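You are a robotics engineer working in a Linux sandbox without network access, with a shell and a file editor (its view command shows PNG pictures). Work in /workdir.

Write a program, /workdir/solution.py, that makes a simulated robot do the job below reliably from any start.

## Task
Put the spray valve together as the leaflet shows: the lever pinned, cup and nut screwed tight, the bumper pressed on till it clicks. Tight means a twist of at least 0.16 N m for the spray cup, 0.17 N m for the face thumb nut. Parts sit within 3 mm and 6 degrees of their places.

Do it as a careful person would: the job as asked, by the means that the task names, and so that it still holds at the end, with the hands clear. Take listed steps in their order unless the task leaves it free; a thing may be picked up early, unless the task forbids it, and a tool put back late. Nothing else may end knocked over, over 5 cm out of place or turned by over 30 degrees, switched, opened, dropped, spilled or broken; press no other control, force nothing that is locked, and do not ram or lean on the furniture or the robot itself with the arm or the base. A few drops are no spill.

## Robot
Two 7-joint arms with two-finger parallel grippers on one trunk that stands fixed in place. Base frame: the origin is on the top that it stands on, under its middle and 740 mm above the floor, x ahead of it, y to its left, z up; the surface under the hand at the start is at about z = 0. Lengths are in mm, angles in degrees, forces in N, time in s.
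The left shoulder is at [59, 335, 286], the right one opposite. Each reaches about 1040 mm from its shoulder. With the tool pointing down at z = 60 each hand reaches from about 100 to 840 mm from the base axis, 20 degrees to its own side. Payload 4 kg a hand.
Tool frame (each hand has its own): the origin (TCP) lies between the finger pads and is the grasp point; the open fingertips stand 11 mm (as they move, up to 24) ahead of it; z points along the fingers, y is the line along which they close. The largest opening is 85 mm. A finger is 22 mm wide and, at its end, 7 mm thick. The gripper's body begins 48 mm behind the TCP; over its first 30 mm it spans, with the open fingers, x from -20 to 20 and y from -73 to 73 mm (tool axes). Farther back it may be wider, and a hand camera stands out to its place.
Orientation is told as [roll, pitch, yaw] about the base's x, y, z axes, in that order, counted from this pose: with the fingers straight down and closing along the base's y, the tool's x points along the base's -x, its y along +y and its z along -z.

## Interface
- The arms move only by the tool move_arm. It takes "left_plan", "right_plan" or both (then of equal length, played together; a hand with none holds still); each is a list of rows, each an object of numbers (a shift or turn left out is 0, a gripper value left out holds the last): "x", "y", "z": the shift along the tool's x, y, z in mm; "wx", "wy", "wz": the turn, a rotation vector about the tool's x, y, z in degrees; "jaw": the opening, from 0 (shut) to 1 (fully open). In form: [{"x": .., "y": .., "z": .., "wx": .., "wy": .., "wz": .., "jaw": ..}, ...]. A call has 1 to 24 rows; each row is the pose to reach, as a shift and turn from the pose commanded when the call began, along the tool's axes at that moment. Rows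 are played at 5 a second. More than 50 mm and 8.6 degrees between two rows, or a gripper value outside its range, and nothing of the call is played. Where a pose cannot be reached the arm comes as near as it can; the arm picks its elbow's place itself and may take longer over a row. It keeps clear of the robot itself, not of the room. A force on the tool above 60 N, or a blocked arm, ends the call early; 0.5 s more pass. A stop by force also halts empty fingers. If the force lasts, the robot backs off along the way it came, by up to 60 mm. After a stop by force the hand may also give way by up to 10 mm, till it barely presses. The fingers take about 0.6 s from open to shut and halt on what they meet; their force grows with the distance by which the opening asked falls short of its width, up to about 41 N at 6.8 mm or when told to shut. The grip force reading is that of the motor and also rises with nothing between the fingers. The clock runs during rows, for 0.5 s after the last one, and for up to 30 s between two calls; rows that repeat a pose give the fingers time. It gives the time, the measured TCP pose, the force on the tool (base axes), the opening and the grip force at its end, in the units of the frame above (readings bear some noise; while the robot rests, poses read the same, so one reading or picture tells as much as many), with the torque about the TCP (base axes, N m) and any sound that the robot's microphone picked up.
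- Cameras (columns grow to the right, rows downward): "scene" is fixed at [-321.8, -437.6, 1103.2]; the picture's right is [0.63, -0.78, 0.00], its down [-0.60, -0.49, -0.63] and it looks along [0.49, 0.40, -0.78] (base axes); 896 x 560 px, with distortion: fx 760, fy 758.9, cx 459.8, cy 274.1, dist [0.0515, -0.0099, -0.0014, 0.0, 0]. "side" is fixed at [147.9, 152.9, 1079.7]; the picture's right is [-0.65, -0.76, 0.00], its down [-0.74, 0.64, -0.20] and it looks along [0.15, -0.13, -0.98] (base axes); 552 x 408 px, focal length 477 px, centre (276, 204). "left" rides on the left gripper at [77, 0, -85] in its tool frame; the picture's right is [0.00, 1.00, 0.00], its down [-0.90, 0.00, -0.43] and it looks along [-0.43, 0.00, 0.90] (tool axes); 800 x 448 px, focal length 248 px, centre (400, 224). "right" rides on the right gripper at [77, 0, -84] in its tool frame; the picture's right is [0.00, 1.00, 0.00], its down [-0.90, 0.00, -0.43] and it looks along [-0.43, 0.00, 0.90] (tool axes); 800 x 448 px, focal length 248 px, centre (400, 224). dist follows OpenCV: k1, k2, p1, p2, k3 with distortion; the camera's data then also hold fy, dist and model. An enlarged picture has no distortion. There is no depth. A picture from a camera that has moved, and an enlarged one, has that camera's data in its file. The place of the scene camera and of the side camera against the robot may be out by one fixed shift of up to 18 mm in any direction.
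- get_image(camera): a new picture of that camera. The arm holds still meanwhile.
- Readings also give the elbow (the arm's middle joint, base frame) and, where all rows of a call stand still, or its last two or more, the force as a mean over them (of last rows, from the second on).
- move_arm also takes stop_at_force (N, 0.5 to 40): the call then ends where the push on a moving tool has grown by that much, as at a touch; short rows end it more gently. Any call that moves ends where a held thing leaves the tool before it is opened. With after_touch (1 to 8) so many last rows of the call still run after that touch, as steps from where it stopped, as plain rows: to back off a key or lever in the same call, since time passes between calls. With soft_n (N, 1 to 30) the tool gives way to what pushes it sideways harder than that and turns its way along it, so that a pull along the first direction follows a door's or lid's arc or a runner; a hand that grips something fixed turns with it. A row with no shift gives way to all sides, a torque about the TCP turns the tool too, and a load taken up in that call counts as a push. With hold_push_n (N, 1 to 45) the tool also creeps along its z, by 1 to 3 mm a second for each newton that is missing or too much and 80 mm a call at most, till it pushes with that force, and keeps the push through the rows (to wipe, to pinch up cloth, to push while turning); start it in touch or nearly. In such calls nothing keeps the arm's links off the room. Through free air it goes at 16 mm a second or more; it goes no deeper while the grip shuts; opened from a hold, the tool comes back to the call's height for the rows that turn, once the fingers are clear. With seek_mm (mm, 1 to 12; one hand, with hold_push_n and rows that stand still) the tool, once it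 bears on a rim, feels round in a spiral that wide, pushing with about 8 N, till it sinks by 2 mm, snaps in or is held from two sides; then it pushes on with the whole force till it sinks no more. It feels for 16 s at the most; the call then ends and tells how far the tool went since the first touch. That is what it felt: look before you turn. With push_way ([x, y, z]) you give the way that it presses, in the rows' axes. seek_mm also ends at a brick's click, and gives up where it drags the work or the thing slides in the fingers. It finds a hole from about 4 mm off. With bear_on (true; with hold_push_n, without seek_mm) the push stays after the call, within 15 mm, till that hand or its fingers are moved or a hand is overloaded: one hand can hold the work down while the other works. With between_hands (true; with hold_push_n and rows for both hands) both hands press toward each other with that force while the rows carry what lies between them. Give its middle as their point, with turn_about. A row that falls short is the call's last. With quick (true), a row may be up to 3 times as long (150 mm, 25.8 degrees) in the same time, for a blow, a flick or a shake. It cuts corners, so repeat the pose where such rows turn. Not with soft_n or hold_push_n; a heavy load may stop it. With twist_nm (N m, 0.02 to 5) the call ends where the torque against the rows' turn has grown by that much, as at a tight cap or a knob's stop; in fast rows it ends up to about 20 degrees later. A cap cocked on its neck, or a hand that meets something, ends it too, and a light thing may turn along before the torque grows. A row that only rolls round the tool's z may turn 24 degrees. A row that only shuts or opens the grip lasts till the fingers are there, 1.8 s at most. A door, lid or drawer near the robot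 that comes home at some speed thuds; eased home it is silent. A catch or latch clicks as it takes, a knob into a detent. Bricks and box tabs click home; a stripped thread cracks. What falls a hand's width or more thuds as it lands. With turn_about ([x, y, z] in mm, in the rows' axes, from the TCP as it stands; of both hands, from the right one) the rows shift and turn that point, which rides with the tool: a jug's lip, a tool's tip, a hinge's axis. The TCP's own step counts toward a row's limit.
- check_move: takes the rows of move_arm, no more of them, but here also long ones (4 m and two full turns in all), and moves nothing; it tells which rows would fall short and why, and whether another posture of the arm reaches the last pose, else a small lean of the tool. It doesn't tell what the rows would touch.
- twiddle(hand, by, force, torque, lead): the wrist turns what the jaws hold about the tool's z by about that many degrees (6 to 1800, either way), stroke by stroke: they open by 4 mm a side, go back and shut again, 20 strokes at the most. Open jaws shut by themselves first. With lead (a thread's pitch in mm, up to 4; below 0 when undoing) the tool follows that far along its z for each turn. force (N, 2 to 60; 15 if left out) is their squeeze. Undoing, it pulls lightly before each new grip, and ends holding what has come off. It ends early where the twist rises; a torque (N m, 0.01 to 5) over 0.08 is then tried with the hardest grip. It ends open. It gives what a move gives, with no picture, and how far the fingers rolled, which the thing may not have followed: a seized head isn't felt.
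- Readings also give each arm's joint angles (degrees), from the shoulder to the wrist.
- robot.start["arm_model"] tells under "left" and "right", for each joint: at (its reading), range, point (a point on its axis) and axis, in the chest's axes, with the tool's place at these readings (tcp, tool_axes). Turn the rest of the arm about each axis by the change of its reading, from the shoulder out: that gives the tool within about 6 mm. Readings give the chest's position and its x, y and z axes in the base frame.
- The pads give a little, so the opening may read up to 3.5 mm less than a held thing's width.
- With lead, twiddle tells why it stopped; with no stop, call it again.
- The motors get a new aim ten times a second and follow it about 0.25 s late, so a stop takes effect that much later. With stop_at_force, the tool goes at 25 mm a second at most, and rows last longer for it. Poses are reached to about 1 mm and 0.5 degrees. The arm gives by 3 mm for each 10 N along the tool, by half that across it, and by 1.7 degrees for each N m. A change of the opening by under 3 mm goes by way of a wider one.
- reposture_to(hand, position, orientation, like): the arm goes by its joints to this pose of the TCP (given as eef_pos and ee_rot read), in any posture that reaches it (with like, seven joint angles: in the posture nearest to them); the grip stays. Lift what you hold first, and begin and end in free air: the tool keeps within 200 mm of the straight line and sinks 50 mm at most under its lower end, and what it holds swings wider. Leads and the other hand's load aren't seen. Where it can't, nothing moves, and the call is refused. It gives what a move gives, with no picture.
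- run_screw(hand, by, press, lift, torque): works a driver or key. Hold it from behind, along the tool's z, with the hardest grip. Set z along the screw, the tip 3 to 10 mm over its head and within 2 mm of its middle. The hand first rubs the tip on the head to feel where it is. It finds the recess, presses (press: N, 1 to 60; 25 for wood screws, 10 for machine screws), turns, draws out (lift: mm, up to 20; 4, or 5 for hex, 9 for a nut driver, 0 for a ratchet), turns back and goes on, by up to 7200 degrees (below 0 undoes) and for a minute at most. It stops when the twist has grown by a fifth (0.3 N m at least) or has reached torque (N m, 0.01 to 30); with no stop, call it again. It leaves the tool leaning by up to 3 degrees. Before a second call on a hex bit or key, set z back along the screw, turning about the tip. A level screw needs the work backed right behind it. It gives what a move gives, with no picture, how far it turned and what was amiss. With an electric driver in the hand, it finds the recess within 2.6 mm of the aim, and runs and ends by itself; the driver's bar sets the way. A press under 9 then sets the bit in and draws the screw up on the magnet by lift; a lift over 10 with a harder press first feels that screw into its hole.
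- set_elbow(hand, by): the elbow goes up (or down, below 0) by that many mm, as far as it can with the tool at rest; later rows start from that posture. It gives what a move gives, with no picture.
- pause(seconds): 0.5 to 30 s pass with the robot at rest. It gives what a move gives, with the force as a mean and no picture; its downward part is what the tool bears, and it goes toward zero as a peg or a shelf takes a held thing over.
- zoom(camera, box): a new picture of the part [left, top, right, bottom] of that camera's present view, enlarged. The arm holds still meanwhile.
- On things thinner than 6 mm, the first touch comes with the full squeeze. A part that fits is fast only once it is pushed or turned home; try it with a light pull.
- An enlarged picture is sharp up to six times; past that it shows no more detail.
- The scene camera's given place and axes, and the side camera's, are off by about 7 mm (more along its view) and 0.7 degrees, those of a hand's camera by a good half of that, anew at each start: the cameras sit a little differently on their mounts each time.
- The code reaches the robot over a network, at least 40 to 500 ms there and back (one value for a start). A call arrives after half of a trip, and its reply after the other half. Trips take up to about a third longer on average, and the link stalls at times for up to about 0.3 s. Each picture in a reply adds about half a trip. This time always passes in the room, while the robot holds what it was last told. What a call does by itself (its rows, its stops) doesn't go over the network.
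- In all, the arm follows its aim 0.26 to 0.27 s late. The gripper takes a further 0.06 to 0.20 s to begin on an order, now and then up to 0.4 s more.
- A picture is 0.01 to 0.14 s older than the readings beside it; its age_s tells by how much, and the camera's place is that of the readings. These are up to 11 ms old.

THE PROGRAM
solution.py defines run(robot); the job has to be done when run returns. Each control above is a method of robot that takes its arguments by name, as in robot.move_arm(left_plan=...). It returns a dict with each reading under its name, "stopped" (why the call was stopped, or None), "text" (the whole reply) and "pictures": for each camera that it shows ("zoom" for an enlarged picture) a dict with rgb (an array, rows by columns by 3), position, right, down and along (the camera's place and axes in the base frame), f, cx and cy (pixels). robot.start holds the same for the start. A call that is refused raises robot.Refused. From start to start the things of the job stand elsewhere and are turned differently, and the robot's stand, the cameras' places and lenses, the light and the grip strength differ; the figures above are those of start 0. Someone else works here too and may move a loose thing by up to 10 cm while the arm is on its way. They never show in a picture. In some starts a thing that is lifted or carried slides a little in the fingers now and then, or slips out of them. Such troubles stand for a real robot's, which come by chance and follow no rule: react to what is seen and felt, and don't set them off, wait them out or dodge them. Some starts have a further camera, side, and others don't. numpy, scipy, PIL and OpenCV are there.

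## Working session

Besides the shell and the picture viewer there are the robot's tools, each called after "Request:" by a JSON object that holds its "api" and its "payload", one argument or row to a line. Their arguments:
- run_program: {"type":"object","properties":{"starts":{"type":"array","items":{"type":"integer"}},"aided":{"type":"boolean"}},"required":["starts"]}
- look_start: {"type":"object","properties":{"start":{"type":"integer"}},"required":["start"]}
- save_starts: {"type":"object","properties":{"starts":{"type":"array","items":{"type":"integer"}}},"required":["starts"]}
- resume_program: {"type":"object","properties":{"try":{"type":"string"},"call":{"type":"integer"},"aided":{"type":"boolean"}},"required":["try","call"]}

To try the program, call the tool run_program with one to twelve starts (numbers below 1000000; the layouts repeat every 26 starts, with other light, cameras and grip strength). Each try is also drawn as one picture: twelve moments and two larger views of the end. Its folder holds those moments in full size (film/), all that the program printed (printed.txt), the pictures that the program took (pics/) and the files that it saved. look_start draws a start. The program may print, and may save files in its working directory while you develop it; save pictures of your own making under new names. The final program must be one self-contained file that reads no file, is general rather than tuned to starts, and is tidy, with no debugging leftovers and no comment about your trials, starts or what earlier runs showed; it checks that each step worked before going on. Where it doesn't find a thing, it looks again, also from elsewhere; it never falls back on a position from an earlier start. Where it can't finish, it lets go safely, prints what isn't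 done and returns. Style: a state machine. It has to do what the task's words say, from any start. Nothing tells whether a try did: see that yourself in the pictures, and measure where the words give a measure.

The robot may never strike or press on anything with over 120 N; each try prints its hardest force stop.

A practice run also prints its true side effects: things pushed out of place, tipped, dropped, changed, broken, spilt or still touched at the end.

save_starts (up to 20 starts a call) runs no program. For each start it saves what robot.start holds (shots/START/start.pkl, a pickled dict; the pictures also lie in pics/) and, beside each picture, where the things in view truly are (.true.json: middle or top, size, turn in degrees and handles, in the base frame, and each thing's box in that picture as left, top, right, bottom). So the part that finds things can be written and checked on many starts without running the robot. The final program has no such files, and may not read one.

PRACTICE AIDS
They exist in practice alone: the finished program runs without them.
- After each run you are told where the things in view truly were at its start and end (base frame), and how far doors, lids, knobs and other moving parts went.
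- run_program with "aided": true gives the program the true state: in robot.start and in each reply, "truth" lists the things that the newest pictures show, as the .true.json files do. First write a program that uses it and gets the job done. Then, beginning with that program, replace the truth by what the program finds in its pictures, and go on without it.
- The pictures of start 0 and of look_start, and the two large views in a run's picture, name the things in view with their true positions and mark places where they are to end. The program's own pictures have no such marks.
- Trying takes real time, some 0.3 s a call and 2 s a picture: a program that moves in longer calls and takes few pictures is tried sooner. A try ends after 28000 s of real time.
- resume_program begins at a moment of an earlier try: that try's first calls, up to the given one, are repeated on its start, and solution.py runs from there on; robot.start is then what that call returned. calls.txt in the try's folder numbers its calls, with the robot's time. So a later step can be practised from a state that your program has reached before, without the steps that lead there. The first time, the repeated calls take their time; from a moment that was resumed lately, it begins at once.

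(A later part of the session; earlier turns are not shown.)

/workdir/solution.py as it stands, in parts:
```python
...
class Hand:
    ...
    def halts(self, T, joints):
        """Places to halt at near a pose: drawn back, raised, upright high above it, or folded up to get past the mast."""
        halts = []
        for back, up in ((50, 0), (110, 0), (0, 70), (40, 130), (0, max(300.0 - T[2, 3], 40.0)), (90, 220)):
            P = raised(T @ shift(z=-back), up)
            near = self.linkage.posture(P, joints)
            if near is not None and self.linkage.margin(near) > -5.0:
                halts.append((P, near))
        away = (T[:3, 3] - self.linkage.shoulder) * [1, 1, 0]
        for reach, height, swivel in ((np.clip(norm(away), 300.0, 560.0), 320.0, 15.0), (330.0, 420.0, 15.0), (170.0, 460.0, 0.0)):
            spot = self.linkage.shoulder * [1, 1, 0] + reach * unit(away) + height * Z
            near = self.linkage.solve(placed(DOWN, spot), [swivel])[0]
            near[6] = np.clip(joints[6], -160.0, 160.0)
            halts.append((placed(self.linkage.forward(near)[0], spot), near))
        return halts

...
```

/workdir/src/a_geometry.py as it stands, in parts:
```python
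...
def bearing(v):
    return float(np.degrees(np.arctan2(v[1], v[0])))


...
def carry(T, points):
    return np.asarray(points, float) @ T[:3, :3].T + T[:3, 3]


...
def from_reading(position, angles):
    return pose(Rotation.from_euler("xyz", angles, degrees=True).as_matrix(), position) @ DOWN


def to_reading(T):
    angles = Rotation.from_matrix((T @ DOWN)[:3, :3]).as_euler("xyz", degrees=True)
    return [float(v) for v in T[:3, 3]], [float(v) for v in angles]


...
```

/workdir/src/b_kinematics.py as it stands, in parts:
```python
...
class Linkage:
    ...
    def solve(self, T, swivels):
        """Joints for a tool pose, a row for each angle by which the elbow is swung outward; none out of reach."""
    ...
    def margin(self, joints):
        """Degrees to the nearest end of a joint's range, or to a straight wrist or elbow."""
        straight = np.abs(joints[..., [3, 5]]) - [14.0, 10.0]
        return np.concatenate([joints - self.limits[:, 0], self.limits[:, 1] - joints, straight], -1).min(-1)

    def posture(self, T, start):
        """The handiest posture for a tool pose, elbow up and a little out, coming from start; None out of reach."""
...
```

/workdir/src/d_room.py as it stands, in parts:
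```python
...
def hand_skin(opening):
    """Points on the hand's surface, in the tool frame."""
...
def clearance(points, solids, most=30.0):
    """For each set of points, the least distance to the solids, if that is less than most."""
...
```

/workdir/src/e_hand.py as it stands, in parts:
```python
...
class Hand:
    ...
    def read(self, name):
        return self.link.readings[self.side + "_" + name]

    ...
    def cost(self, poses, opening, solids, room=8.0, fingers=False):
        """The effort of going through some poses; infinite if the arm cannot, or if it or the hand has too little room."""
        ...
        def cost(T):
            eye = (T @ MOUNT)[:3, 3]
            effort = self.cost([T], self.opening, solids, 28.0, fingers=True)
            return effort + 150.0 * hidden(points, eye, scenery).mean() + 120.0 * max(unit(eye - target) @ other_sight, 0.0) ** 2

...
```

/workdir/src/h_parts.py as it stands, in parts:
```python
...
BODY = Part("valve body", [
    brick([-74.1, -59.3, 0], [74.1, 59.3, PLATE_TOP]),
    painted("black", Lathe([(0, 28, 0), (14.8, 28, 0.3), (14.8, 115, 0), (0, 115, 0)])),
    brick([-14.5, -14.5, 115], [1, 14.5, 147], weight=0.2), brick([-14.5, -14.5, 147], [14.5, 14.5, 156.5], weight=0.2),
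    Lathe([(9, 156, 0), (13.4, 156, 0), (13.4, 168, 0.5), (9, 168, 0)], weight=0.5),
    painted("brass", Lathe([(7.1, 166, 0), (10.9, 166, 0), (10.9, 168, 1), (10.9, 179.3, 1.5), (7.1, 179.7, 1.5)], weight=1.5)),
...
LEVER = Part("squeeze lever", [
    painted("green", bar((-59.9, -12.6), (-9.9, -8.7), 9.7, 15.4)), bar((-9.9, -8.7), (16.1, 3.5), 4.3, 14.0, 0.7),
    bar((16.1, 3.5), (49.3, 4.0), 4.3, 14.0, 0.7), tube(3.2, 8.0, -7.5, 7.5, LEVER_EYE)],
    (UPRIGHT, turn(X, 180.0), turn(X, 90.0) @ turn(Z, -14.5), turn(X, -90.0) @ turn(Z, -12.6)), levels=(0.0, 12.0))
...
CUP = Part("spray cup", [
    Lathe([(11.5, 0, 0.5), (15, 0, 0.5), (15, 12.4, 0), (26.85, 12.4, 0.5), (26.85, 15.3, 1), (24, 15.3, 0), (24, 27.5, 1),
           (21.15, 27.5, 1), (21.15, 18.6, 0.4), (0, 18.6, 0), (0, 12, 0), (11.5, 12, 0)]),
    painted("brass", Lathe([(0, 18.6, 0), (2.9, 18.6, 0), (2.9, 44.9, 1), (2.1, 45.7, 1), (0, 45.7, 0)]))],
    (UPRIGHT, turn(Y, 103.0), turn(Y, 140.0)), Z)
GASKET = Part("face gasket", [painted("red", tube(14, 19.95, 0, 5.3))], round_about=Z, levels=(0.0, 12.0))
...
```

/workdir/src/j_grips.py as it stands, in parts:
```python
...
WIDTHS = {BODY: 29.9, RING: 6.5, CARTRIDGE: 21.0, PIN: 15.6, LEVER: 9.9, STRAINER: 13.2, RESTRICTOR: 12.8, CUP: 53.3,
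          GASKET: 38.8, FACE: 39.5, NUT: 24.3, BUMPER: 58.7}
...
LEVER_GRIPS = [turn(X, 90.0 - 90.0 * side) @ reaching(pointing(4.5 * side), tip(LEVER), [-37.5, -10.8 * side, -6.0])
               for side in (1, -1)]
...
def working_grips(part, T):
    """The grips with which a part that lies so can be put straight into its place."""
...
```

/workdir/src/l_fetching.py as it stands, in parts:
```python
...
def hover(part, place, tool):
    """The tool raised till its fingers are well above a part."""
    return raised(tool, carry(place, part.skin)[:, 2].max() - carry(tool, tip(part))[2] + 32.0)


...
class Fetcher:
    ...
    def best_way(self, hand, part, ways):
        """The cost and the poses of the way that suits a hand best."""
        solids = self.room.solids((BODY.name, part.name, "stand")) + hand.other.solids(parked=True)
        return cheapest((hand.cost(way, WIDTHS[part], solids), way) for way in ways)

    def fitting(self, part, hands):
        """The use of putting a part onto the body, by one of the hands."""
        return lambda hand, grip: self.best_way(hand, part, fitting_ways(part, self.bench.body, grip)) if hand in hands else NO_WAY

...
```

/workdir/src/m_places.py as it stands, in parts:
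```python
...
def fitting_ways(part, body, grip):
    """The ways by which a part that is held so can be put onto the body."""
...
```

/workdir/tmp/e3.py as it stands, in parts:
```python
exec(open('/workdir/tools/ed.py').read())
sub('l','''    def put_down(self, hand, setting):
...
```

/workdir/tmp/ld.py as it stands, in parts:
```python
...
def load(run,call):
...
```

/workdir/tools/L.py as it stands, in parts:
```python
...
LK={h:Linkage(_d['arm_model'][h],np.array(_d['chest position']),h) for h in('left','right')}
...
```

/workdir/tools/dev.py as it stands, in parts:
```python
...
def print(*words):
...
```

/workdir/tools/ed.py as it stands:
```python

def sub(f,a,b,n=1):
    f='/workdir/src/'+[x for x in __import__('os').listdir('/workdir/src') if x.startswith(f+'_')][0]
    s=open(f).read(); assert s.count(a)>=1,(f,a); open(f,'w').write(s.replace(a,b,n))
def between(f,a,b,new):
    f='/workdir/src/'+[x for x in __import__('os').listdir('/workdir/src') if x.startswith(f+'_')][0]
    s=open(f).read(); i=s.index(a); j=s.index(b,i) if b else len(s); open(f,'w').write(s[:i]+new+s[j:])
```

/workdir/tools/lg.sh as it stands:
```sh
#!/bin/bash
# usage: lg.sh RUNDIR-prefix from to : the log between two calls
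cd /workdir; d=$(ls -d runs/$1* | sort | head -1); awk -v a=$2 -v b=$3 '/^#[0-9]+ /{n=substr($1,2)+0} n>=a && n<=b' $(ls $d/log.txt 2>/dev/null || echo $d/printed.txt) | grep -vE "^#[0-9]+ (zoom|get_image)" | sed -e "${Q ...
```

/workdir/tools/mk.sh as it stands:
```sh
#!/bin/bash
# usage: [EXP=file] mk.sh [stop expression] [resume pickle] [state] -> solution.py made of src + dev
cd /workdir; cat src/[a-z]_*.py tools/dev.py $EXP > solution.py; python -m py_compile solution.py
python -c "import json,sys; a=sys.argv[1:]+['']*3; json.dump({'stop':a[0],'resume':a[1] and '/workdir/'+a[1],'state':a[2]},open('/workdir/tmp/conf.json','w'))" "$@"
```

```bash
cd /workdir/tmp; ../tools/mk.sh; cat > b4.py <<'E'
exec(open('ld.py').read())
job=load('059_start3',132); f=job.fetcher; b=job.bench; L,R=job.hands
T=b.places[LEVER]; print(T, to_reading(b.body))
for pen,pl,g,op in working_grips(LEVER,T)[::2]:
    way=fitting_ways(LEVER,b.body,g)[0]
    solids = f.room.solids((BODY.name, LEVER.name, "stand")) + L.solids(parked=True)
    post=[R.linkage.posture(way[0],R.joints)]
    for W in way[1:]: post.append(R.linkage.posture(W,post[-1]))
    tool=pl@g
    sol=f.room.solids((LEVER.name,))
    skin=np.vstack([hand_skin(op), hand_skin(WIDTHS[LEVER])]); tips = carry(tool, skin[skin[:, 2] > -60.0])
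    print(pen, f.fitting(LEVER,[R])(R,g)[0], R.linkage.margin(np.array(post)), clearance(np.array([tips]),sol,6.0), R.cost([hover(LEVER,pl,tool),tool],op,sol+L.solids(parked=True)))
print(f.best_way(R,LEVER,fitting_ways(LEVER,b.body,LEVER_GRIPS[0]))[0])
E
python b4.py; cd ..; W=150 tools/lg.sh 059_start3 56 72;  W=150 tools/lg.sh 059_start19 108 193 | grep -v SEE | cut -c1-130
```

```text
[[  1.   -0.    0.  438.7]
 [  0.    1.    0.    0.6]
 [ -0.   -0.    1.    7.7]
 [  0.    0.    0.    1. ]] ([415.733110684472, 101.35704027277795, 6.497849068288793e-14], [179.9999999999993, 3.9438878050147607e-13, -174.18993035333563])
0.0 inf [28.7 36.1 24.5  2.5] [1.7] 24.705975546032754
30.0 inf [28.7 36.  24.5  2.4] [3.7] 24.705975546032754
60.0 inf [28.7 36.  24.5  2.3] [5.7] 24.705975546032757
25.0 inf [33.6 40.9 27.4  5.3] [1.7] 24.39266978854908
55.0 inf [33.6 40.9 27.4  5.1] [3.7] 24.39266978854908
85.0 inf [33.6 40.8 27.3  5. ] [5.7] 24.39266978854908
50.0 inf [38.7 46.  30.6  8.7] [1.7] 24.170940987201625
80.0 inf [38.7 45.9 30.5  8.5] [3.7] 24.170940987201625
110.0 inf [38.6 45.9 30.5  8.4] [5.7] 24.170940987201625
inf
  SEE lever [54, 56] sp=[6,6,4,0,0,6] sup=0.69 merit=0.63 moved=[-1.6,0.3,0.6]/[0,0,0] err=[-0.5,-0.5,0.3] tilt=90
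  SEE lever [54, 56] sp=[2,2,0,0,0,2] sup=0.68 merit=0.63 moved=[0,0,0]/[0,0,0] err=[-0.5,-0.5,-0.3] tilt=90
  PLAN squeeze lever left cost=2 cam=5 open=23 tcp=[320.0,-140.2,38.0]
#57 rp l  p=[320.0,-140.0,83.8] r=[0,0,-175] F=[0,1.2,0.2] w=23.0 t=97
#58 mv l8 sf4.0 p=[318.9,-139.5,46.0] r=[0,0,-175] F=[0.3,-0.1,0.5] w=23.0 t=99
#59 mv l1  p=[320.1,-139.7,46.1] r=[0,0,-175] F=[0.8,-0.5,0.8] w=23.0 t=100
#60 mv l6 sf4.0 p=[320.6,-140.7,37.9] r=[0,0,-175] F=[-0.1,-0.9,0.9] w=23.0 t=102
  SEE lever [61] sp=[2,2,0,0,0,0] sup=0.63 merit=0.32 moved=[0.2,0.1,0]/[0,0,0] err=[-0.3,-0.4,-0.3] tilt=90
#62 mv l1  p=[319.4,-140.4,38.1] r=[0,0,-175] F=[-0.8,0.6,0] w=23.0 t=103
#63 mv l1  p=[319.4,-140.4,38.1] r=[0,0,-175] F=[1.0,-0.3,-0.6] w=10.0 t=104
#64 mv l3 sf8.0 p=[321.1,-140.0,83.8] r=[0,0,-175] F=[-0.5,-0.5,-0.7] w=10.0 t=107
#65 rp l  p=[321.3,-139.6,393.8] r=[0,0,-176] F=[-0.5,0.3,-0.8] w=10.0 t=112
#66 rp l  p=[203.9,13.8,57.1] r=[-66,4,-118] F=[-0.5,0,-0.7] w=10.0 t=116
#67 mv l1 sf2.5 p=[204.0,13.5,52.4] r=[-66,4,-118] F=[-0.9,0.2,-1.4] w=10.0 t=116
#68 mv l8 sf2.5 p=[204.2,13.4,42.6] r=[-66,4,-118] F=[-0.4,0.1,-0.9] w=10.0 t=119
#69 mv l2  p=[204.2,13.4,42.6] r=[-66,4,-118] F=[0.6,-0.3,-1.3] w=24.2 t=120
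#70 mv l1 sf8.0 p=[216.7,6.6,49.1] r=[-66,4,-118] F=[-0.9,1.2,0] w=24.2 t=121
#71 mv l1 sf8.0 p=[203.5,13.1,57.4] r=[-66,4,-118] F=[-0.1,-0.6,0.2] w=24.2 t=122
#72 rp l  p=[233.0,-3.8,202.5] r=[-65,4,-118] F=[-0.5,-0.3,-0.7] w=24.2 t=139
  PLAN squeeze lever right cost=43 cam=-71 open=23 tcp=[531.2,-328.7,26.0]
#109 mv r8 sf4.0 p=[530.4,-329.7,33.9] r=[0,0,108] F=[-0.6,0.6,0.2] w=22.8 t=230
#110 mv r6 sf4.0 p=[530.3,-329.5,27.1] r=[0,0,108] F=[0.4,-0.1,-0.4] w=22.8 t=233
#112 mv r1  p=[530.7,-329.6,26.1] r=[0,0,108] F=[0.7,0.3,-0.3] w=22.8 t=234
#113 mv r1  p=[530.6,-329.7,26.1] r=[0,0,109] F=[0.4,0.3,-0.6] w=10.2 t=235
#114 mv r3 sf8.0 p=[531.3,-329.5,73.6] r=[0,0,109] F=[0.9,-0.2,-0.3] w=10.2 t=238
  PLAN pivot pin left cost=77 cam=1 open=29 tcp=[236.2,487.1,37.8]
#115 rp r  p=[359.1,-490.6,375.6] r=[0,0,180] F=[-0.1,-0.4,-1.1] w=10.2 t=243
#116 rp l  p=[171.3,485.6,115.6] r=[0,-20,-179] F=[0.2,-0.9,0.4] w=24.2 t=246
#117 mv l1  p=[171.6,485.8,115.6] r=[0,-20,-179] F=[0.7,1.2,0.9] w=28.8 t=247
#119 rp l  p=[236.4,487.4,79.4] r=[0,-20,-179] F=[-1.1,-0.1,0] w=28.8 t=249
  PLAN pivot pin left cost=71 cam=1 open=29 tcp=[236.0,487.7,37.8]
#121 mv l7 sf4.0 p=[237.7,487.9,45.1] r=[0,-20,-179] F=[0.6,0.1,-0.3] w=28.8 t=253
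#122 mv l1  p=[236.1,487.9,45.3] r=[0,-20,-179] F=[-0.4,-0.1,0.1] w=28.8 t=254
#123 mv l6 sf4.0 p=[235.1,488.4,36.9] r=[0,-20,-179] F=[-0.5,-0.7,0.1] w=28.8 t=256
#125 mv l1  p=[235.1,488.3,38.0] r=[0,-20,-179] F=[-0.2,-0.3,0.7] w=28.8 t=257
#126 mv l1  p=[236.0,487.6,37.9] r=[0,-20,-179] F=[-0.5,-0.4,-0.5] w=28.8 t=258
#127 mv l1  p=[235.9,487.6,37.8] r=[0,-20,-179] F=[-0.2,-0.5,-0.1] w=15.6 t=259
#128 mv l3 sf8.0 p=[236.7,488.1,79.3] r=[0,-20,-179] F=[0.1,0.4,-0.4] w=15.6 t=262
#129 rp l  p=[360.0,489.9,376.0] r=[0,0,180] F=[0,0,0.1] w=15.6 t=265
#130 reposture_to REFUSED [504,82,201] [90,25,0] [2,61,-17,103,-95,73,-131] it found no way there; nothing moved
#130 rp r  p=[466.1,-144.3,262.6] r=[2,-54,102] F=[-0.6,-1.3,-1.7] w=10.2 t=271
#131 rp r  p=[505.0,81.6,200.2] r=[90,26,0] F=[0,0.3,-0.2] w=10.2 t=277
#132 rp r  p=[504.5,81.4,130.4] r=[90,25,0] F=[0.3,0.3,-0.7] w=10.2 t=278
#133 rp l  p=[377.5,55.8,216.6] r=[0,-20,-90] F=[1.0,0.4,-0.5] w=15.6 t=285
#134 mv r2 sf6.0 p=[484.4,81.7,130.3] r=[90,26,0] F=[0.6,0.2,-1.3] w=10.2 t=287
#139 mv r1  p=[483.4,79.8,131.1] r=[90,25,1] F=[0.3,-1.0,-0.7] w=10.2 t=290
#140 mv r1  p=[483.4,80.0,131.1] r=[90,25,1] F=[1.2,-0.7,0.1] w=10.2 t=291
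#141 mv r1  p=[483.7,78.6,131.9] r=[90,25,1] F=[-1.0,0.2,-0.6] w=10.2 t=292
#142 mv r1  p=[484.0,79.3,131.8] r=[90,25,1] F=[0.2,0.4,0.3] w=10.2 t=293
#143 mv r19 sf3.0 p=[480.3,79.0,130.8] r=[90,26,0] F=[1.0,-0.4,-1.0] w=10.2 t=295 STOP: row 7 force
#144 mv r16 sf3.0 p=[465.4,79.0,131.7] r=[90,25,1] F=[-0.1,1.1,0.4] w=10.2 t=299
#145 mv r1  p=[464.1,79.3,130.9] r=[90,25,1] F=[-0.4,0.2,0.3] w=10.2 t=300
#146 mv r1  p=[464.4,78.9,131.6] r=[90,25,1] F=[-0.2,0.8,-0.1] w=10.2 t=301
#147 mv r1  p=[464.7,78.8,131.7] r=[90,25,1] F=[-0.1,1.5,-0.2] w=10.2 t=302
#148 mv l4 sf4.0 p=[377.8,56.9,179.0] r=[0,-20,-90] F=[-0.5,0.8,-0.3] w=15.6 t=304
#151 mv l1 sf3.0 p=[377.0,61.0,179.0] r=[1,-20,-91] F=[0.3,-0.9,-0.1] w=15.6 t=306
#152 mv l23 sf3.0 p=[376.7,63.9,179.0] r=[1,-20,-91] F=[-0.6,0.2,0.1] w=15.6 t=308 STOP: row 6 force
#153 mv l21 sf3.0 p=[376.7,63.9,179.1] r=[1,-20,-91] F=[-0.2,0.8,-2.9] w=15.6 t=310 STOP: row 3 force
#154 mv l1 sf6.0 p=[378.0,61.7,180.6] r=[1,-20,-91] F=[0,-0.8,-0.6] w=15.6 t=310
#155 mv l1  p=[376.4,59.7,179.0] r=[1,-20,-91] F=[0.4,-0.9,0.6] w=15.6 t=311
#156 mv l1  p=[376.5,59.9,179.3] r=[1,-20,-91] F=[0.5,0.6,0.4] w=15.6 t=312
#157 mv l1  p=[375.5,60.3,179.3] r=[1,-20,-91] F=[0.5,0.6,0.6] w=15.6 t=313
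#158 mv l1  p=[375.5,60.4,179.2] r=[1,-20,-91] F=[-0.1,0.4,-0.2] w=15.6 t=314
#159 mv l24 sf3.0 p=[376.2,67.3,178.1] r=[1,-20,-91] F=[1.3,0.3,-0.4] w=15.6 t=317 STOP: row 10 force
#160 mv l17 sf3.0 p=[376.2,68.9,178.2] r=[1,-20,-91] F=[0.3,0.7,-0.8] w=15.6 t=318 STOP: row 4 force
#161 mv l16 sf3.0 p=[376.2,69.0,178.2] r=[1,-20,-91] F=[-0.7,-0.4,-0.4] w=15.6 t=320 STOP: row 2 force
#162 mv l2 sf6.0 p=[375.5,60.6,177.9] r=[1,-20,-91] F=[-0.5,0.6,0.6] w=15.6 t=321
#163 mv l1  p=[376.3,59.7,179.3] r=[1,-20,-91] F=[0.1,0.3,-0.1] w=15.6 t=322
#164 mv l1  p=[376.3,59.8,180.0] r=[1,-20,-91] F=[-0.6,-0.5,-0.1] w=15.6 t=322
#165 mv l24 sf3.0 p=[376.3,62.5,181.1] r=[1,-20,-91] F=[0.6,-0.8,0.4] w=15.6 t=324 STOP: row 5 force
#166 mv l22 sf3.0 p=[376.3,62.4,179.9] r=[0,-20,-91] F=[-0.5,-0.4,0.3] w=15.6 t=326 STOP: row 3 force
#167 mv l1 sf6.0 p=[375.8,61.6,181.0] r=[1,-20,-91] F=[-0.8,0.3,-0.5] w=15.6 t=326
#168 mv l1  p=[375.9,59.8,180.0] r=[0,-20,-91] F=[0.5,-1.0,-0.1] w=15.6 t=328
#169 mv l1  p=[378.2,60.2,181.0] r=[0,-20,-91] F=[-0.6,-0.6,-0.2] w=15.6 t=328
#170 mv l1  p=[377.3,60.6,180.1] r=[0,-20,-90] F=[1.9,-0.2,-0.6] w=15.6 t=329
#171 mv l1  p=[378.2,61.2,179.3] r=[0,-20,-90] F=[-0.5,0.4,-0.2] w=15.6 t=330
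#172 mv l23 sf3.0 p=[377.9,62.6,179.3] r=[0,-20,-91] F=[-0.3,-0.6,0.2] w=15.6 t=332 STOP: row 5 force
#173 mv l22 sf3.0 p=[378.0,62.6,179.4] r=[0,-20,-91] F=[0,-1.1,-0.7] w=15.6 t=334 STOP: row 4 force
#174 mv l1 sf6.0 p=[378.4,60.9,179.4] r=[0,-20,-91] F=[1.3,0.2,0.2] w=15.6 t=334
#175 mv l1  p=[377.4,60.1,179.3] r=[1,-20,-91] F=[-0.3,-0.4,-0.2] w=15.6 t=335
#176 mv l1  p=[377.4,60.3,179.0] r=[1,-20,-91] F=[0,0.3,0.5] w=15.6 t=336
#177 mv l1  p=[379.0,60.4,179.9] r=[1,-20,-91] F=[0,-0.4,0.7] w=15.6 t=337
#178 mv l1  p=[378.4,60.8,178.8] r=[1,-20,-91] F=[0.1,-0.5,-0.5] w=15.6 t=338
#179 mv l24 sf3.0 p=[378.1,62.5,179.5] r=[1,-20,-91] F=[-0.2,-1.0,0] w=15.6 t=340 STOP: row 6 force
#180 mv l22 sf3.0 p=[378.6,62.4,178.1] r=[1,-20,-91] F=[0.9,-0.4,-0.4] w=15.6 t=342 STOP: row 4 force
#181 mv l1 sf6.0 p=[378.6,61.1,178.1] r=[1,-20,-91] F=[0.2,-0.6,-0.5] w=15.6 t=342
#182 mv l1  p=[378.4,60.3,178.1] r=[1,-20,-91] F=[0,-0.3,0.4] w=15.6 t=344
#183 mv l1  p=[376.7,60.0,178.2] r=[1,-20,-91] F=[0.1,0.6,-0.7] w=15.6 t=344
#184 mv l1  p=[377.7,59.4,178.1] r=[1,-20,-91] F=[0.7,-0.3,-0.3] w=15.6 t=345
#185 mv l24 sf3.0 p=[376.9,68.8,178.2] r=[1,-20,-91] F=[-0.8,0.8,-1.0] w=15.6 t=348 STOP: row 11 force
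#186 mv l16 sf3.0 p=[376.9,68.9,178.2] r=[1,-20,-91] F=[-1.0,-0.4,-1.2] w=15.6 t=350 STOP: row 2 force
#187 mv l2 sf6.0 p=[377.6,61.2,178.0] r=[1,-20,-91] F=[-1.0,0.9,-0.9] w=15.6 t=351
#188 mv l1  p=[376.6,59.9,177.9] r=[0,-20,-91] F=[-0.1,-0.5,0.1] w=15.6 t=352
#189 mv l24 sf3.0 p=[376.9,80.0,178.4] r=[0,-20,-91] F=[-0.5,-0.2,-0.9] w=15.6 t=357 STOP: row 22 force
#190 mv l5 sf3.0 p=[376.8,80.9,178.4] r=[0,-20,-91] F=[0,-0.5,0] w=15.6 t=359 STOP: row 5 force
#191 mv l2  p=[376.8,80.8,178.4] r=[0,-20,-91] F=[0.5,-0.7,1.2] w=24.9 t=360
#192 mv l3  p=[378.4,52.7,176.5] r=[0,-20,-91] F=[-0.7,-0.7,-0.6] w=24.9 t=361
#193 mv l3 sf8.0 p=[375.8,39.2,178.6] r=[0,0,-90] F=[-0.3,0.3,-0.4] w=24.9 t=363
STATE push_home pivot pin call=193 t=363 real=774 leve[88,-1,141]/60 pin[38,-18,157]/94
Not done: pivot pin, squeeze lever
MEM 427 MB
```

```bash
cd /workdir; W=170 tools/lg.sh 059_start19 134 151 | grep SEE; cd tmp; cat >> b4.py <<'E'
way=fitting_ways(LEVER,b.body,LEVER_GRIPS[0])[0]; sk=hand_skin(9.9); sk=sk[sk[:,2]<-30]
for n,s in f.room.things.items():
    c=clearance(np.array([carry(W,sk) for W in way]),s)
    if c.min()<25: print(n,c)
for call in (14,85,132):
    j=load('059_start3',call); print([ (p.name,T[:3,3].round(1),round(bearing(T[:3,0]),1)) for p,T in j.bench.fixtures], j.bench.places[CUP][:3,3], j.bench.places[GASKET][:3,3])
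E
python b4.py | tail -8; cd ..; grep -n "STOP\|F=\[[^]]*[0-9][0-9]\.[0-9]" runs/059_start3/log.txt | cut -c1-200 | head -20
```

```text
  SEE body [135, 136] sp=[4,4,2,0,0,3] sup=0.57 merit=0.54 moved=[-0.2,0,0.7]/[0,0,-0.7] err=[0.4,1.0,0.7] tilt=0 dyaw=-0.4
  SEE lever [137, 138] sp=[1,1,1,1,1,1] sup=0.44 merit=0.44 moved=[-0.5,1.6,-0.2]/[-0.3,1.3,-0.1] err=[1.0,0.9,-0.7] tilt=60
  SEE lever [137, 138] sp=[5,1,5,2,6,2] sup=0.45 merit=0.44 moved=[-0.4,0.8,-0.1]/[-0.5,2.1,0] err=[1.1,0.1,-0.6] tilt=60
  SEE pin [149, 150] sp=[1,1,1,1,2,1] sup=0.51 merit=0.45 moved=[0,0.1,0]/[0.4,0,0.1] err=[-0.1,0.3,-1.3] tilt=90
  SEE pin [149, 150] sp=[5,1,5,2,6,2] sup=0.47 merit=0.43 moved=[0.1,0.8,0.5]/[-1.3,-0.3,0.5] err=[0,1.1,-0.7] tilt=90
50.0 inf [38.7 46.  30.6  8.7] [1.7] 24.170940987201625
80.0 inf [38.7 45.9 30.5  8.5] [3.7] 24.170940987201625
110.0 inf [38.6 45.9 30.5  8.4] [5.7] 24.170940987201625
inf
leaflet 1 [-7.4 27.1 30.  30. ]
[('leaflet', array([579.2, 119.4,  -0. ]), -0.2), ('tray', array([ 393.3, -185. ,   -0. ]), -0.1), ('tray', array([372.3, 432.1,   0. ]), -7.0)] [ 474.4 -185.9    4. ] [ 381.5 -240.6   12. ]
[('leaflet', array([579.2, 119.4,  -0. ]), -0.2), ('tray', array([ 393.3, -185. ,   -0. ]), -0.1), ('tray', array([372.3, 432.1,   0. ]), -7.0)] [ 472.3 -189.     4. ] [ 380.6 -245.6   12. ]
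[('leaflet', array([579.2, 119.4,  -0. ]), -0.2), ('tray', array([ 393.3, -185. ,   -0. ]), -0.1), ('tray', array([372.3, 432.1,   0. ]), -7.0)] [ 473.4 -189.4    4. ] [ 380.4 -245.9   12. ]
38:#30 mv l19 hold_push=17.76 push_way=[0.0,0.0,-1.0] p=[397.5,86.8,156.1] r=[-0,-0,98] F=[-0.4,-1.3,-12.7] w=30.6 q=[28,25,-11,105,6,50,40] t=52 (7s)
58:#45 mv l19 hold_push=18.32 push_way=[0.0,0.0,-1.0] p=[398.6,102.1,158.2] r=[0,-0,172] F=[-0.7,2.3,-22.5] w=29.8 q=[46,24,17,107,-10,51,-16] t=79 (8s)
128:#101 mv r8 stop_at_f=2.5 p=[402.2,-11.0,26.9] r=[-0,0,5] F=[-0.1,-0.5,0.5] w=10.1 q=[29,46,-22,101,26,38,119] t=214 (3s) STOP: stopped in row 8 (right hand): the force on the tool changed by as mu
148:#116 mv r8 stop_at_f=2.5 p=[400.7,-10.2,26.3] r=[-0,0,5] F=[0.2,-0.1,0.3] w=10.2 q=[30,45,-20,101,23,38,121] t=238 (12s) STOP: stopped in row 8 (right hand): the force on the tool changed by as mu
190:#148 mv r8 stop_at_f=2.5 p=[401.5,-10.8,25.5] r=[0,0,5] F=[0.4,-0.9,0.2] w=10.0 q=[41,43,-3,102,3,35,139] t=302 (4s) STOP: stopped in row 8 (right hand): the force on the tool changed by as much a
210:#163 mv r8 stop_at_f=2.5 p=[401.9,-10.7,26.9] r=[0,0,4] F=[0.0,-0.7,0.4] w=10.0 q=[30,45,-20,101,23,38,122] t=328 (5s) STOP: stopped in row 8 (right hand): the force on the tool changed by as much
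250:#193 mv r8 stop_at_f=2.5 p=[401.9,-10.3,26.0] r=[-0,-0,4] F=[0.7,-0.1,1.2] w=9.8 q=[41,43,-3,102,4,35,138] t=390 (4s) STOP: stopped in row 8 (right hand): the force on the tool changed by as much 
272:#210 mv r8 stop_at_f=2.5 p=[401.8,-10.6,25.5] r=[-0,0,4] F=[0.6,0.3,1.3] w=10.1 q=[30,46,-21,101,25,38,120] t=417 (11s) STOP: stopped in row 8 (right hand): the force on the tool changed by as muc
316:#244 mv r8 stop_at_f=2.5 p=[402.7,-10.0,25.7] r=[-0,0,5] F=[-0.1,-0.1,1.6] w=9.9 q=[41,43,-3,101,4,36,139] t=482 (5s) STOP: stopped in row 8 (right hand): the force on the tool changed by as much 
335:#258 mv r8 stop_at_f=2.5 p=[401.2,-10.8,25.9] r=[-0,-0,5] F=[-1.1,0.4,0.1] w=10.0 q=[31,45,-19,101,23,38,121] t=506 (3s) STOP: stopped in row 7 (right hand): the force on the tool changed by as mu
```

```bash
cd /workdir; Q='s/zzz//' W=170 tools/lg.sh 059_start3 45 54; Q='s/zzz//' W=170 tools/lg.sh 059_start3 64 90; sed -n 64,76p runs/059_start3/calls.txt; ls runs/059_start3/film; cd tmp; python - <<'E'
exec(open('ld.py').read())
for call in (85,119,132):
    j=load('059_start3',call); print(to_reading(j.bench.body))
E
```

```text
#45 mv l19 hold_push=18.32 push_way=[0,0,-1.0] p=[398.6,102.1,158.2] r=[0,0,172] F=[-0.7,2.3,-22.5] w=29.8 q=[46,24,17,107,-10,51,-16] t=79
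#46 mv l2  p=[399.8,100.3,159.5] r=[0,0,172] F=[-0.2,-0.5,0.3] w=54.9 q=[47,24,18,107,-9,50,-17] t=80
#47 mv l4 sf8.0 p=[398.8,100.0,235.6] r=[0,0,172] F=[-1.1,0,0.1] w=54.9 q=[48,18,18,100,-6,64,-20] t=84
#48 rp l  p=[398.8,102.5,234.4] r=[0,0,172] F=[-1.0,0.4,0.4] w=54.9 q=[33,18,0,99,0,63,-26] t=86
#50 rp l  p=[333.0,110.5,270.3] r=[0,0,172] F=[-0.6,0.4,1.2] w=54.9 q=[37,9,-2,104,0,67,-31] t=87
  SEE body [49, 51] sp=[6,6,0,0,0,6] sup=0.56 merit=0.55 moved=[1.4,1.1,0]/[0,0,0.7] err=[0.5,0.2,0] tilt=0 dyaw=0.2
  PLAN squeeze lever left cost=7 cam=5 open=23 tcp=[321.5,-140.5,38.0]
#52 rp l  p=[256.1,-145.9,118.8] r=[0,0,-176] F=[0.2,0.1,0.2] w=54.9 q=[67,38,0,88,0,53,-72] t=93
#53 mv l1  p=[256.3,-145.8,118.9] r=[0,0,-175] F=[0.3,0.1,0.2] w=23.0 q=[67,38,0,88,0,53,-72] t=94
#64 mv l3 sf8.0 p=[321.1,-140.0,83.8] r=[0,0,-175] F=[-0.5,-0.5,-0.7] w=10.0 q=[61,44,0,85,0,51,-65] t=107
#65 rp l  p=[321.3,-139.6,393.8] r=[0,0,-176] F=[-0.5,0.3,-0.8] w=10.0 q=[53,34,-20,45,11,102,-72] t=112
#66 rp l  p=[203.9,13.8,57.1] r=[-66,4,-118] F=[-0.5,0,-0.7] w=10.0 q=[43,72,-13,68,-10,102,-116] t=116
#67 mv l1 sf2.5 p=[204.0,13.5,52.4] r=[-66,4,-118] F=[-0.9,0.2,-1.4] w=10.0 q=[43,73,-13,68,-10,102,-116] t=116
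#68 mv l8 sf2.5 p=[204.2,13.4,42.6] r=[-66,4,-118] F=[-0.4,0.1,-0.9] w=10.0 q=[43,74,-13,68,-10,102,-115] t=119
#69 mv l2  p=[204.2,13.4,42.6] r=[-66,4,-118] F=[0.6,-0.3,-1.3] w=24.2 q=[43,74,-13,68,-10,102,-115] t=120
#70 mv l1 sf8.0 p=[216.7,6.6,49.1] r=[-66,4,-118] F=[-0.9,1.2,0] w=24.2 q=[43,74,-13,64,-10,104,-116] t=121
#71 mv l1 sf8.0 p=[203.5,13.1,57.4] r=[-66,4,-118] F=[-0.1,-0.6,0.2] w=24.2 q=[43,72,-13,68,-10,102,-116] t=122
#72 rp l  p=[233.0,-3.8,202.5] r=[-65,4,-118] F=[-0.5,-0.3,-0.7] w=24.2 q=[35,64,-32,61,175,-117,48] t=139
#73 rp l  p=[360.2,489.7,375.7] r=[0,0,-180] F=[-0.7,-0.4,0.1] w=24.2 q=[-87,13,-72,89,12,88,14] t=155
#74 rp l  p=[299.6,229.7,469.9] r=[0,0,0] F=[-0.6,-0.4,-0.7] w=24.2 q=[19,-6,-3,82,0,104,158] t=163
#80 rp r  p=[298.8,-230.4,470.7] r=[0,0,0] F=[-0.1,-0.3,-0.2] w=84.9 q=[81,-12,44,83,8,105,145] t=170
  FIND mesh strainer 0.34 [288,140,7] truth ([287.0, 139.0, 7.0], 0)
SPOILT {'name': 'squeeze lever', 'centre': [198.0, 66.0, 8.0], 'size': [35.0, 16.0, 121.0], 'yaw': -39.0, 'tilt': 90, 'foot_top_z': [0, 16.0], 'at': 85} [ 0. -0.  1.]
STATE pin_lever pivot pin call=85 t=170 real=318 
  PLAN squeeze lever right cost=554 cam=-124 open=23 tcp=[183.5,30.1,26.0]
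#86 rp l  p=[359.7,489.8,376.1] r=[0,0,180] F=[-0.2,1.3,0.2] w=24.2 q=[37,6,74,92,-5,87,36] t=186
#87 rp r  p=[218.7,84.1,106.9] r=[0,0,56] F=[-0.5,0.1,0] w=84.9 q=[52,35,-25,103,20,47,149] t=190
#88 mv r1  p=[218.9,84.1,107.0] r=[0,0,56] F=[-0.2,0.1,0.4] w=22.7 q=[52,35,-25,103,20,47,149] t=192
#90 rp r  p=[182.9,29.6,71.4] r=[0,0,56] F=[0.5,-1.0,0.1] w=22.7 q=[51,34,-27,117,26,35,140] t=194
64 106.7 s move_arm
65 112.3 s reposture_to
66 115.6 s reposture_to
67 116.4 s move_arm
68 118.7 s move_arm
69 119.9 s move_arm
70 121.1 s move_arm
71 122.4 s move_arm
72 138.9 s reposture_to
73 154.6 s reposture_to
74 162.6 s reposture_to
75 162.7 s get_image
76 162.9 s zoom
00_0s.png
01_29s.png
02_52s.png
03_70s.png
04_99s.png
05_122s.png
06_186s.png
07_222s.png
08_295s.png
09_352s.png
10_441s.png
11_511s.png
([415.733110684472, 101.35704027277795, 6.497849068288793e-14], [179.9999999999993, 3.9438878050147607e-13, -174.18993035333563])
([415.733110684472, 101.35704027277795, 6.497849068288793e-14], [179.9999999999993, 3.9438878050147607e-13, -174.18993035333563])
([415.733110684472, 101.35704027277795, 6.497849068288793e-14], [179.9999999999993, 3.9438878050147607e-13, -174.18993035333563])
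```

```bash
cd /workdir/tmp; python - <<'E'
exec(open('ld.py').read())
print(LK['left'].limits.T)
tot=0
for f in sorted(glob.glob('/workdir/runs/0[45]*/log.txt')):
    prev={}
    for l in open(f):
        m=re.match(r'#(\d+) (\w+) ([lr])\d* .*p=(\[.*?\]) r=(\[.*?\]).* q=(\[.*?\])',l)
        if not m: continue
        q=np.array(eval(m[6])); p=prev.get(m[3]); prev[m[3]]=q
        tot+=m[2]=='rp'
        if p is not None and (q[5]<0)!=(p[5]<0) and q[5]<0: print(f.split('/')[-2],m[1],m[2],m[4],m[5],p,q)
print(tot)
j=load('059_start3',85); h=j.hands[0]
T=from_reading([233.0,-3.8,202.5],[-65,4,-118]); s=h.linkage.solve(T,[15,0,30,45,-15,60]); print(s,h.linkage.margin(s)); print(h.linkage.posture(T,np.array([43,72,-13,68,-10,102,-116.])))
E
```

```text
[[-175. -126. -175.    2. -175. -117. -175.]
 [ 175.  126.  175.  145.  175.  117.  175.]]
059_start3 72 rp [233.0,-3.8,202.5] [-65,4,-118] [  43   72  -13   68  -10  102 -116] [  35   64  -32   61  175 -117   48]
4839
[[  41.2   60.6  -17.2   62.2  -12.4  118.  -122.7]
 [  48.7   59.6    0.    62.2  -19.8  120.5 -113. ]
 [  34.5   63.5  -33.9   62.2   -4.8  116.7 -132.5]
 [  29.1   67.9  -49.6   62.2    2.9  116.6 -142.3]
 [  56.2   60.6   17.2   62.2  -26.9  124.  -103.4]
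 [  25.3   73.4  -64.3   62.2   10.6  117.6 -152.2]] [-1.  -3.5  0.3  0.4 -7.  -0.6]
[  41.2   60.6  -17.2   62.2  -12.4  118.  -122.7]
```

```bash
cd /workdir; cat > tmp/e4.py <<'E'
exec(open('/workdir/tools/ed.py').read())
sub('e','self.linkage.margin(near) > -5.0','self.linkage.margin(near) > 1.5')
E
python tmp/e4.py; tools/mk.sh "_time.time() - _T0[0] > 4500"; python tools/lint.py; tail -3 solution.py; cat tmp/conf.json; rm -rf tmp/src_060; cp -r src tmp/src_060
```

```text
undefined set()
unused defs []
unused names [] unused attrs set() unused imports set()
unknown attrs set()
unused local edges {'eye'}
unused local edges {'eye'}
long lines []
    b.places, b.fitted = ({_ALL[n]: T for n, T in s[k].items()} for k in ("places", "fitted"))
    job.room.things = s["things"]
    job.run(conf.get("state") or s["state"])
{"stop": "_time.time() - _T0[0] > 4500", "resume": "", "state": ""}
```

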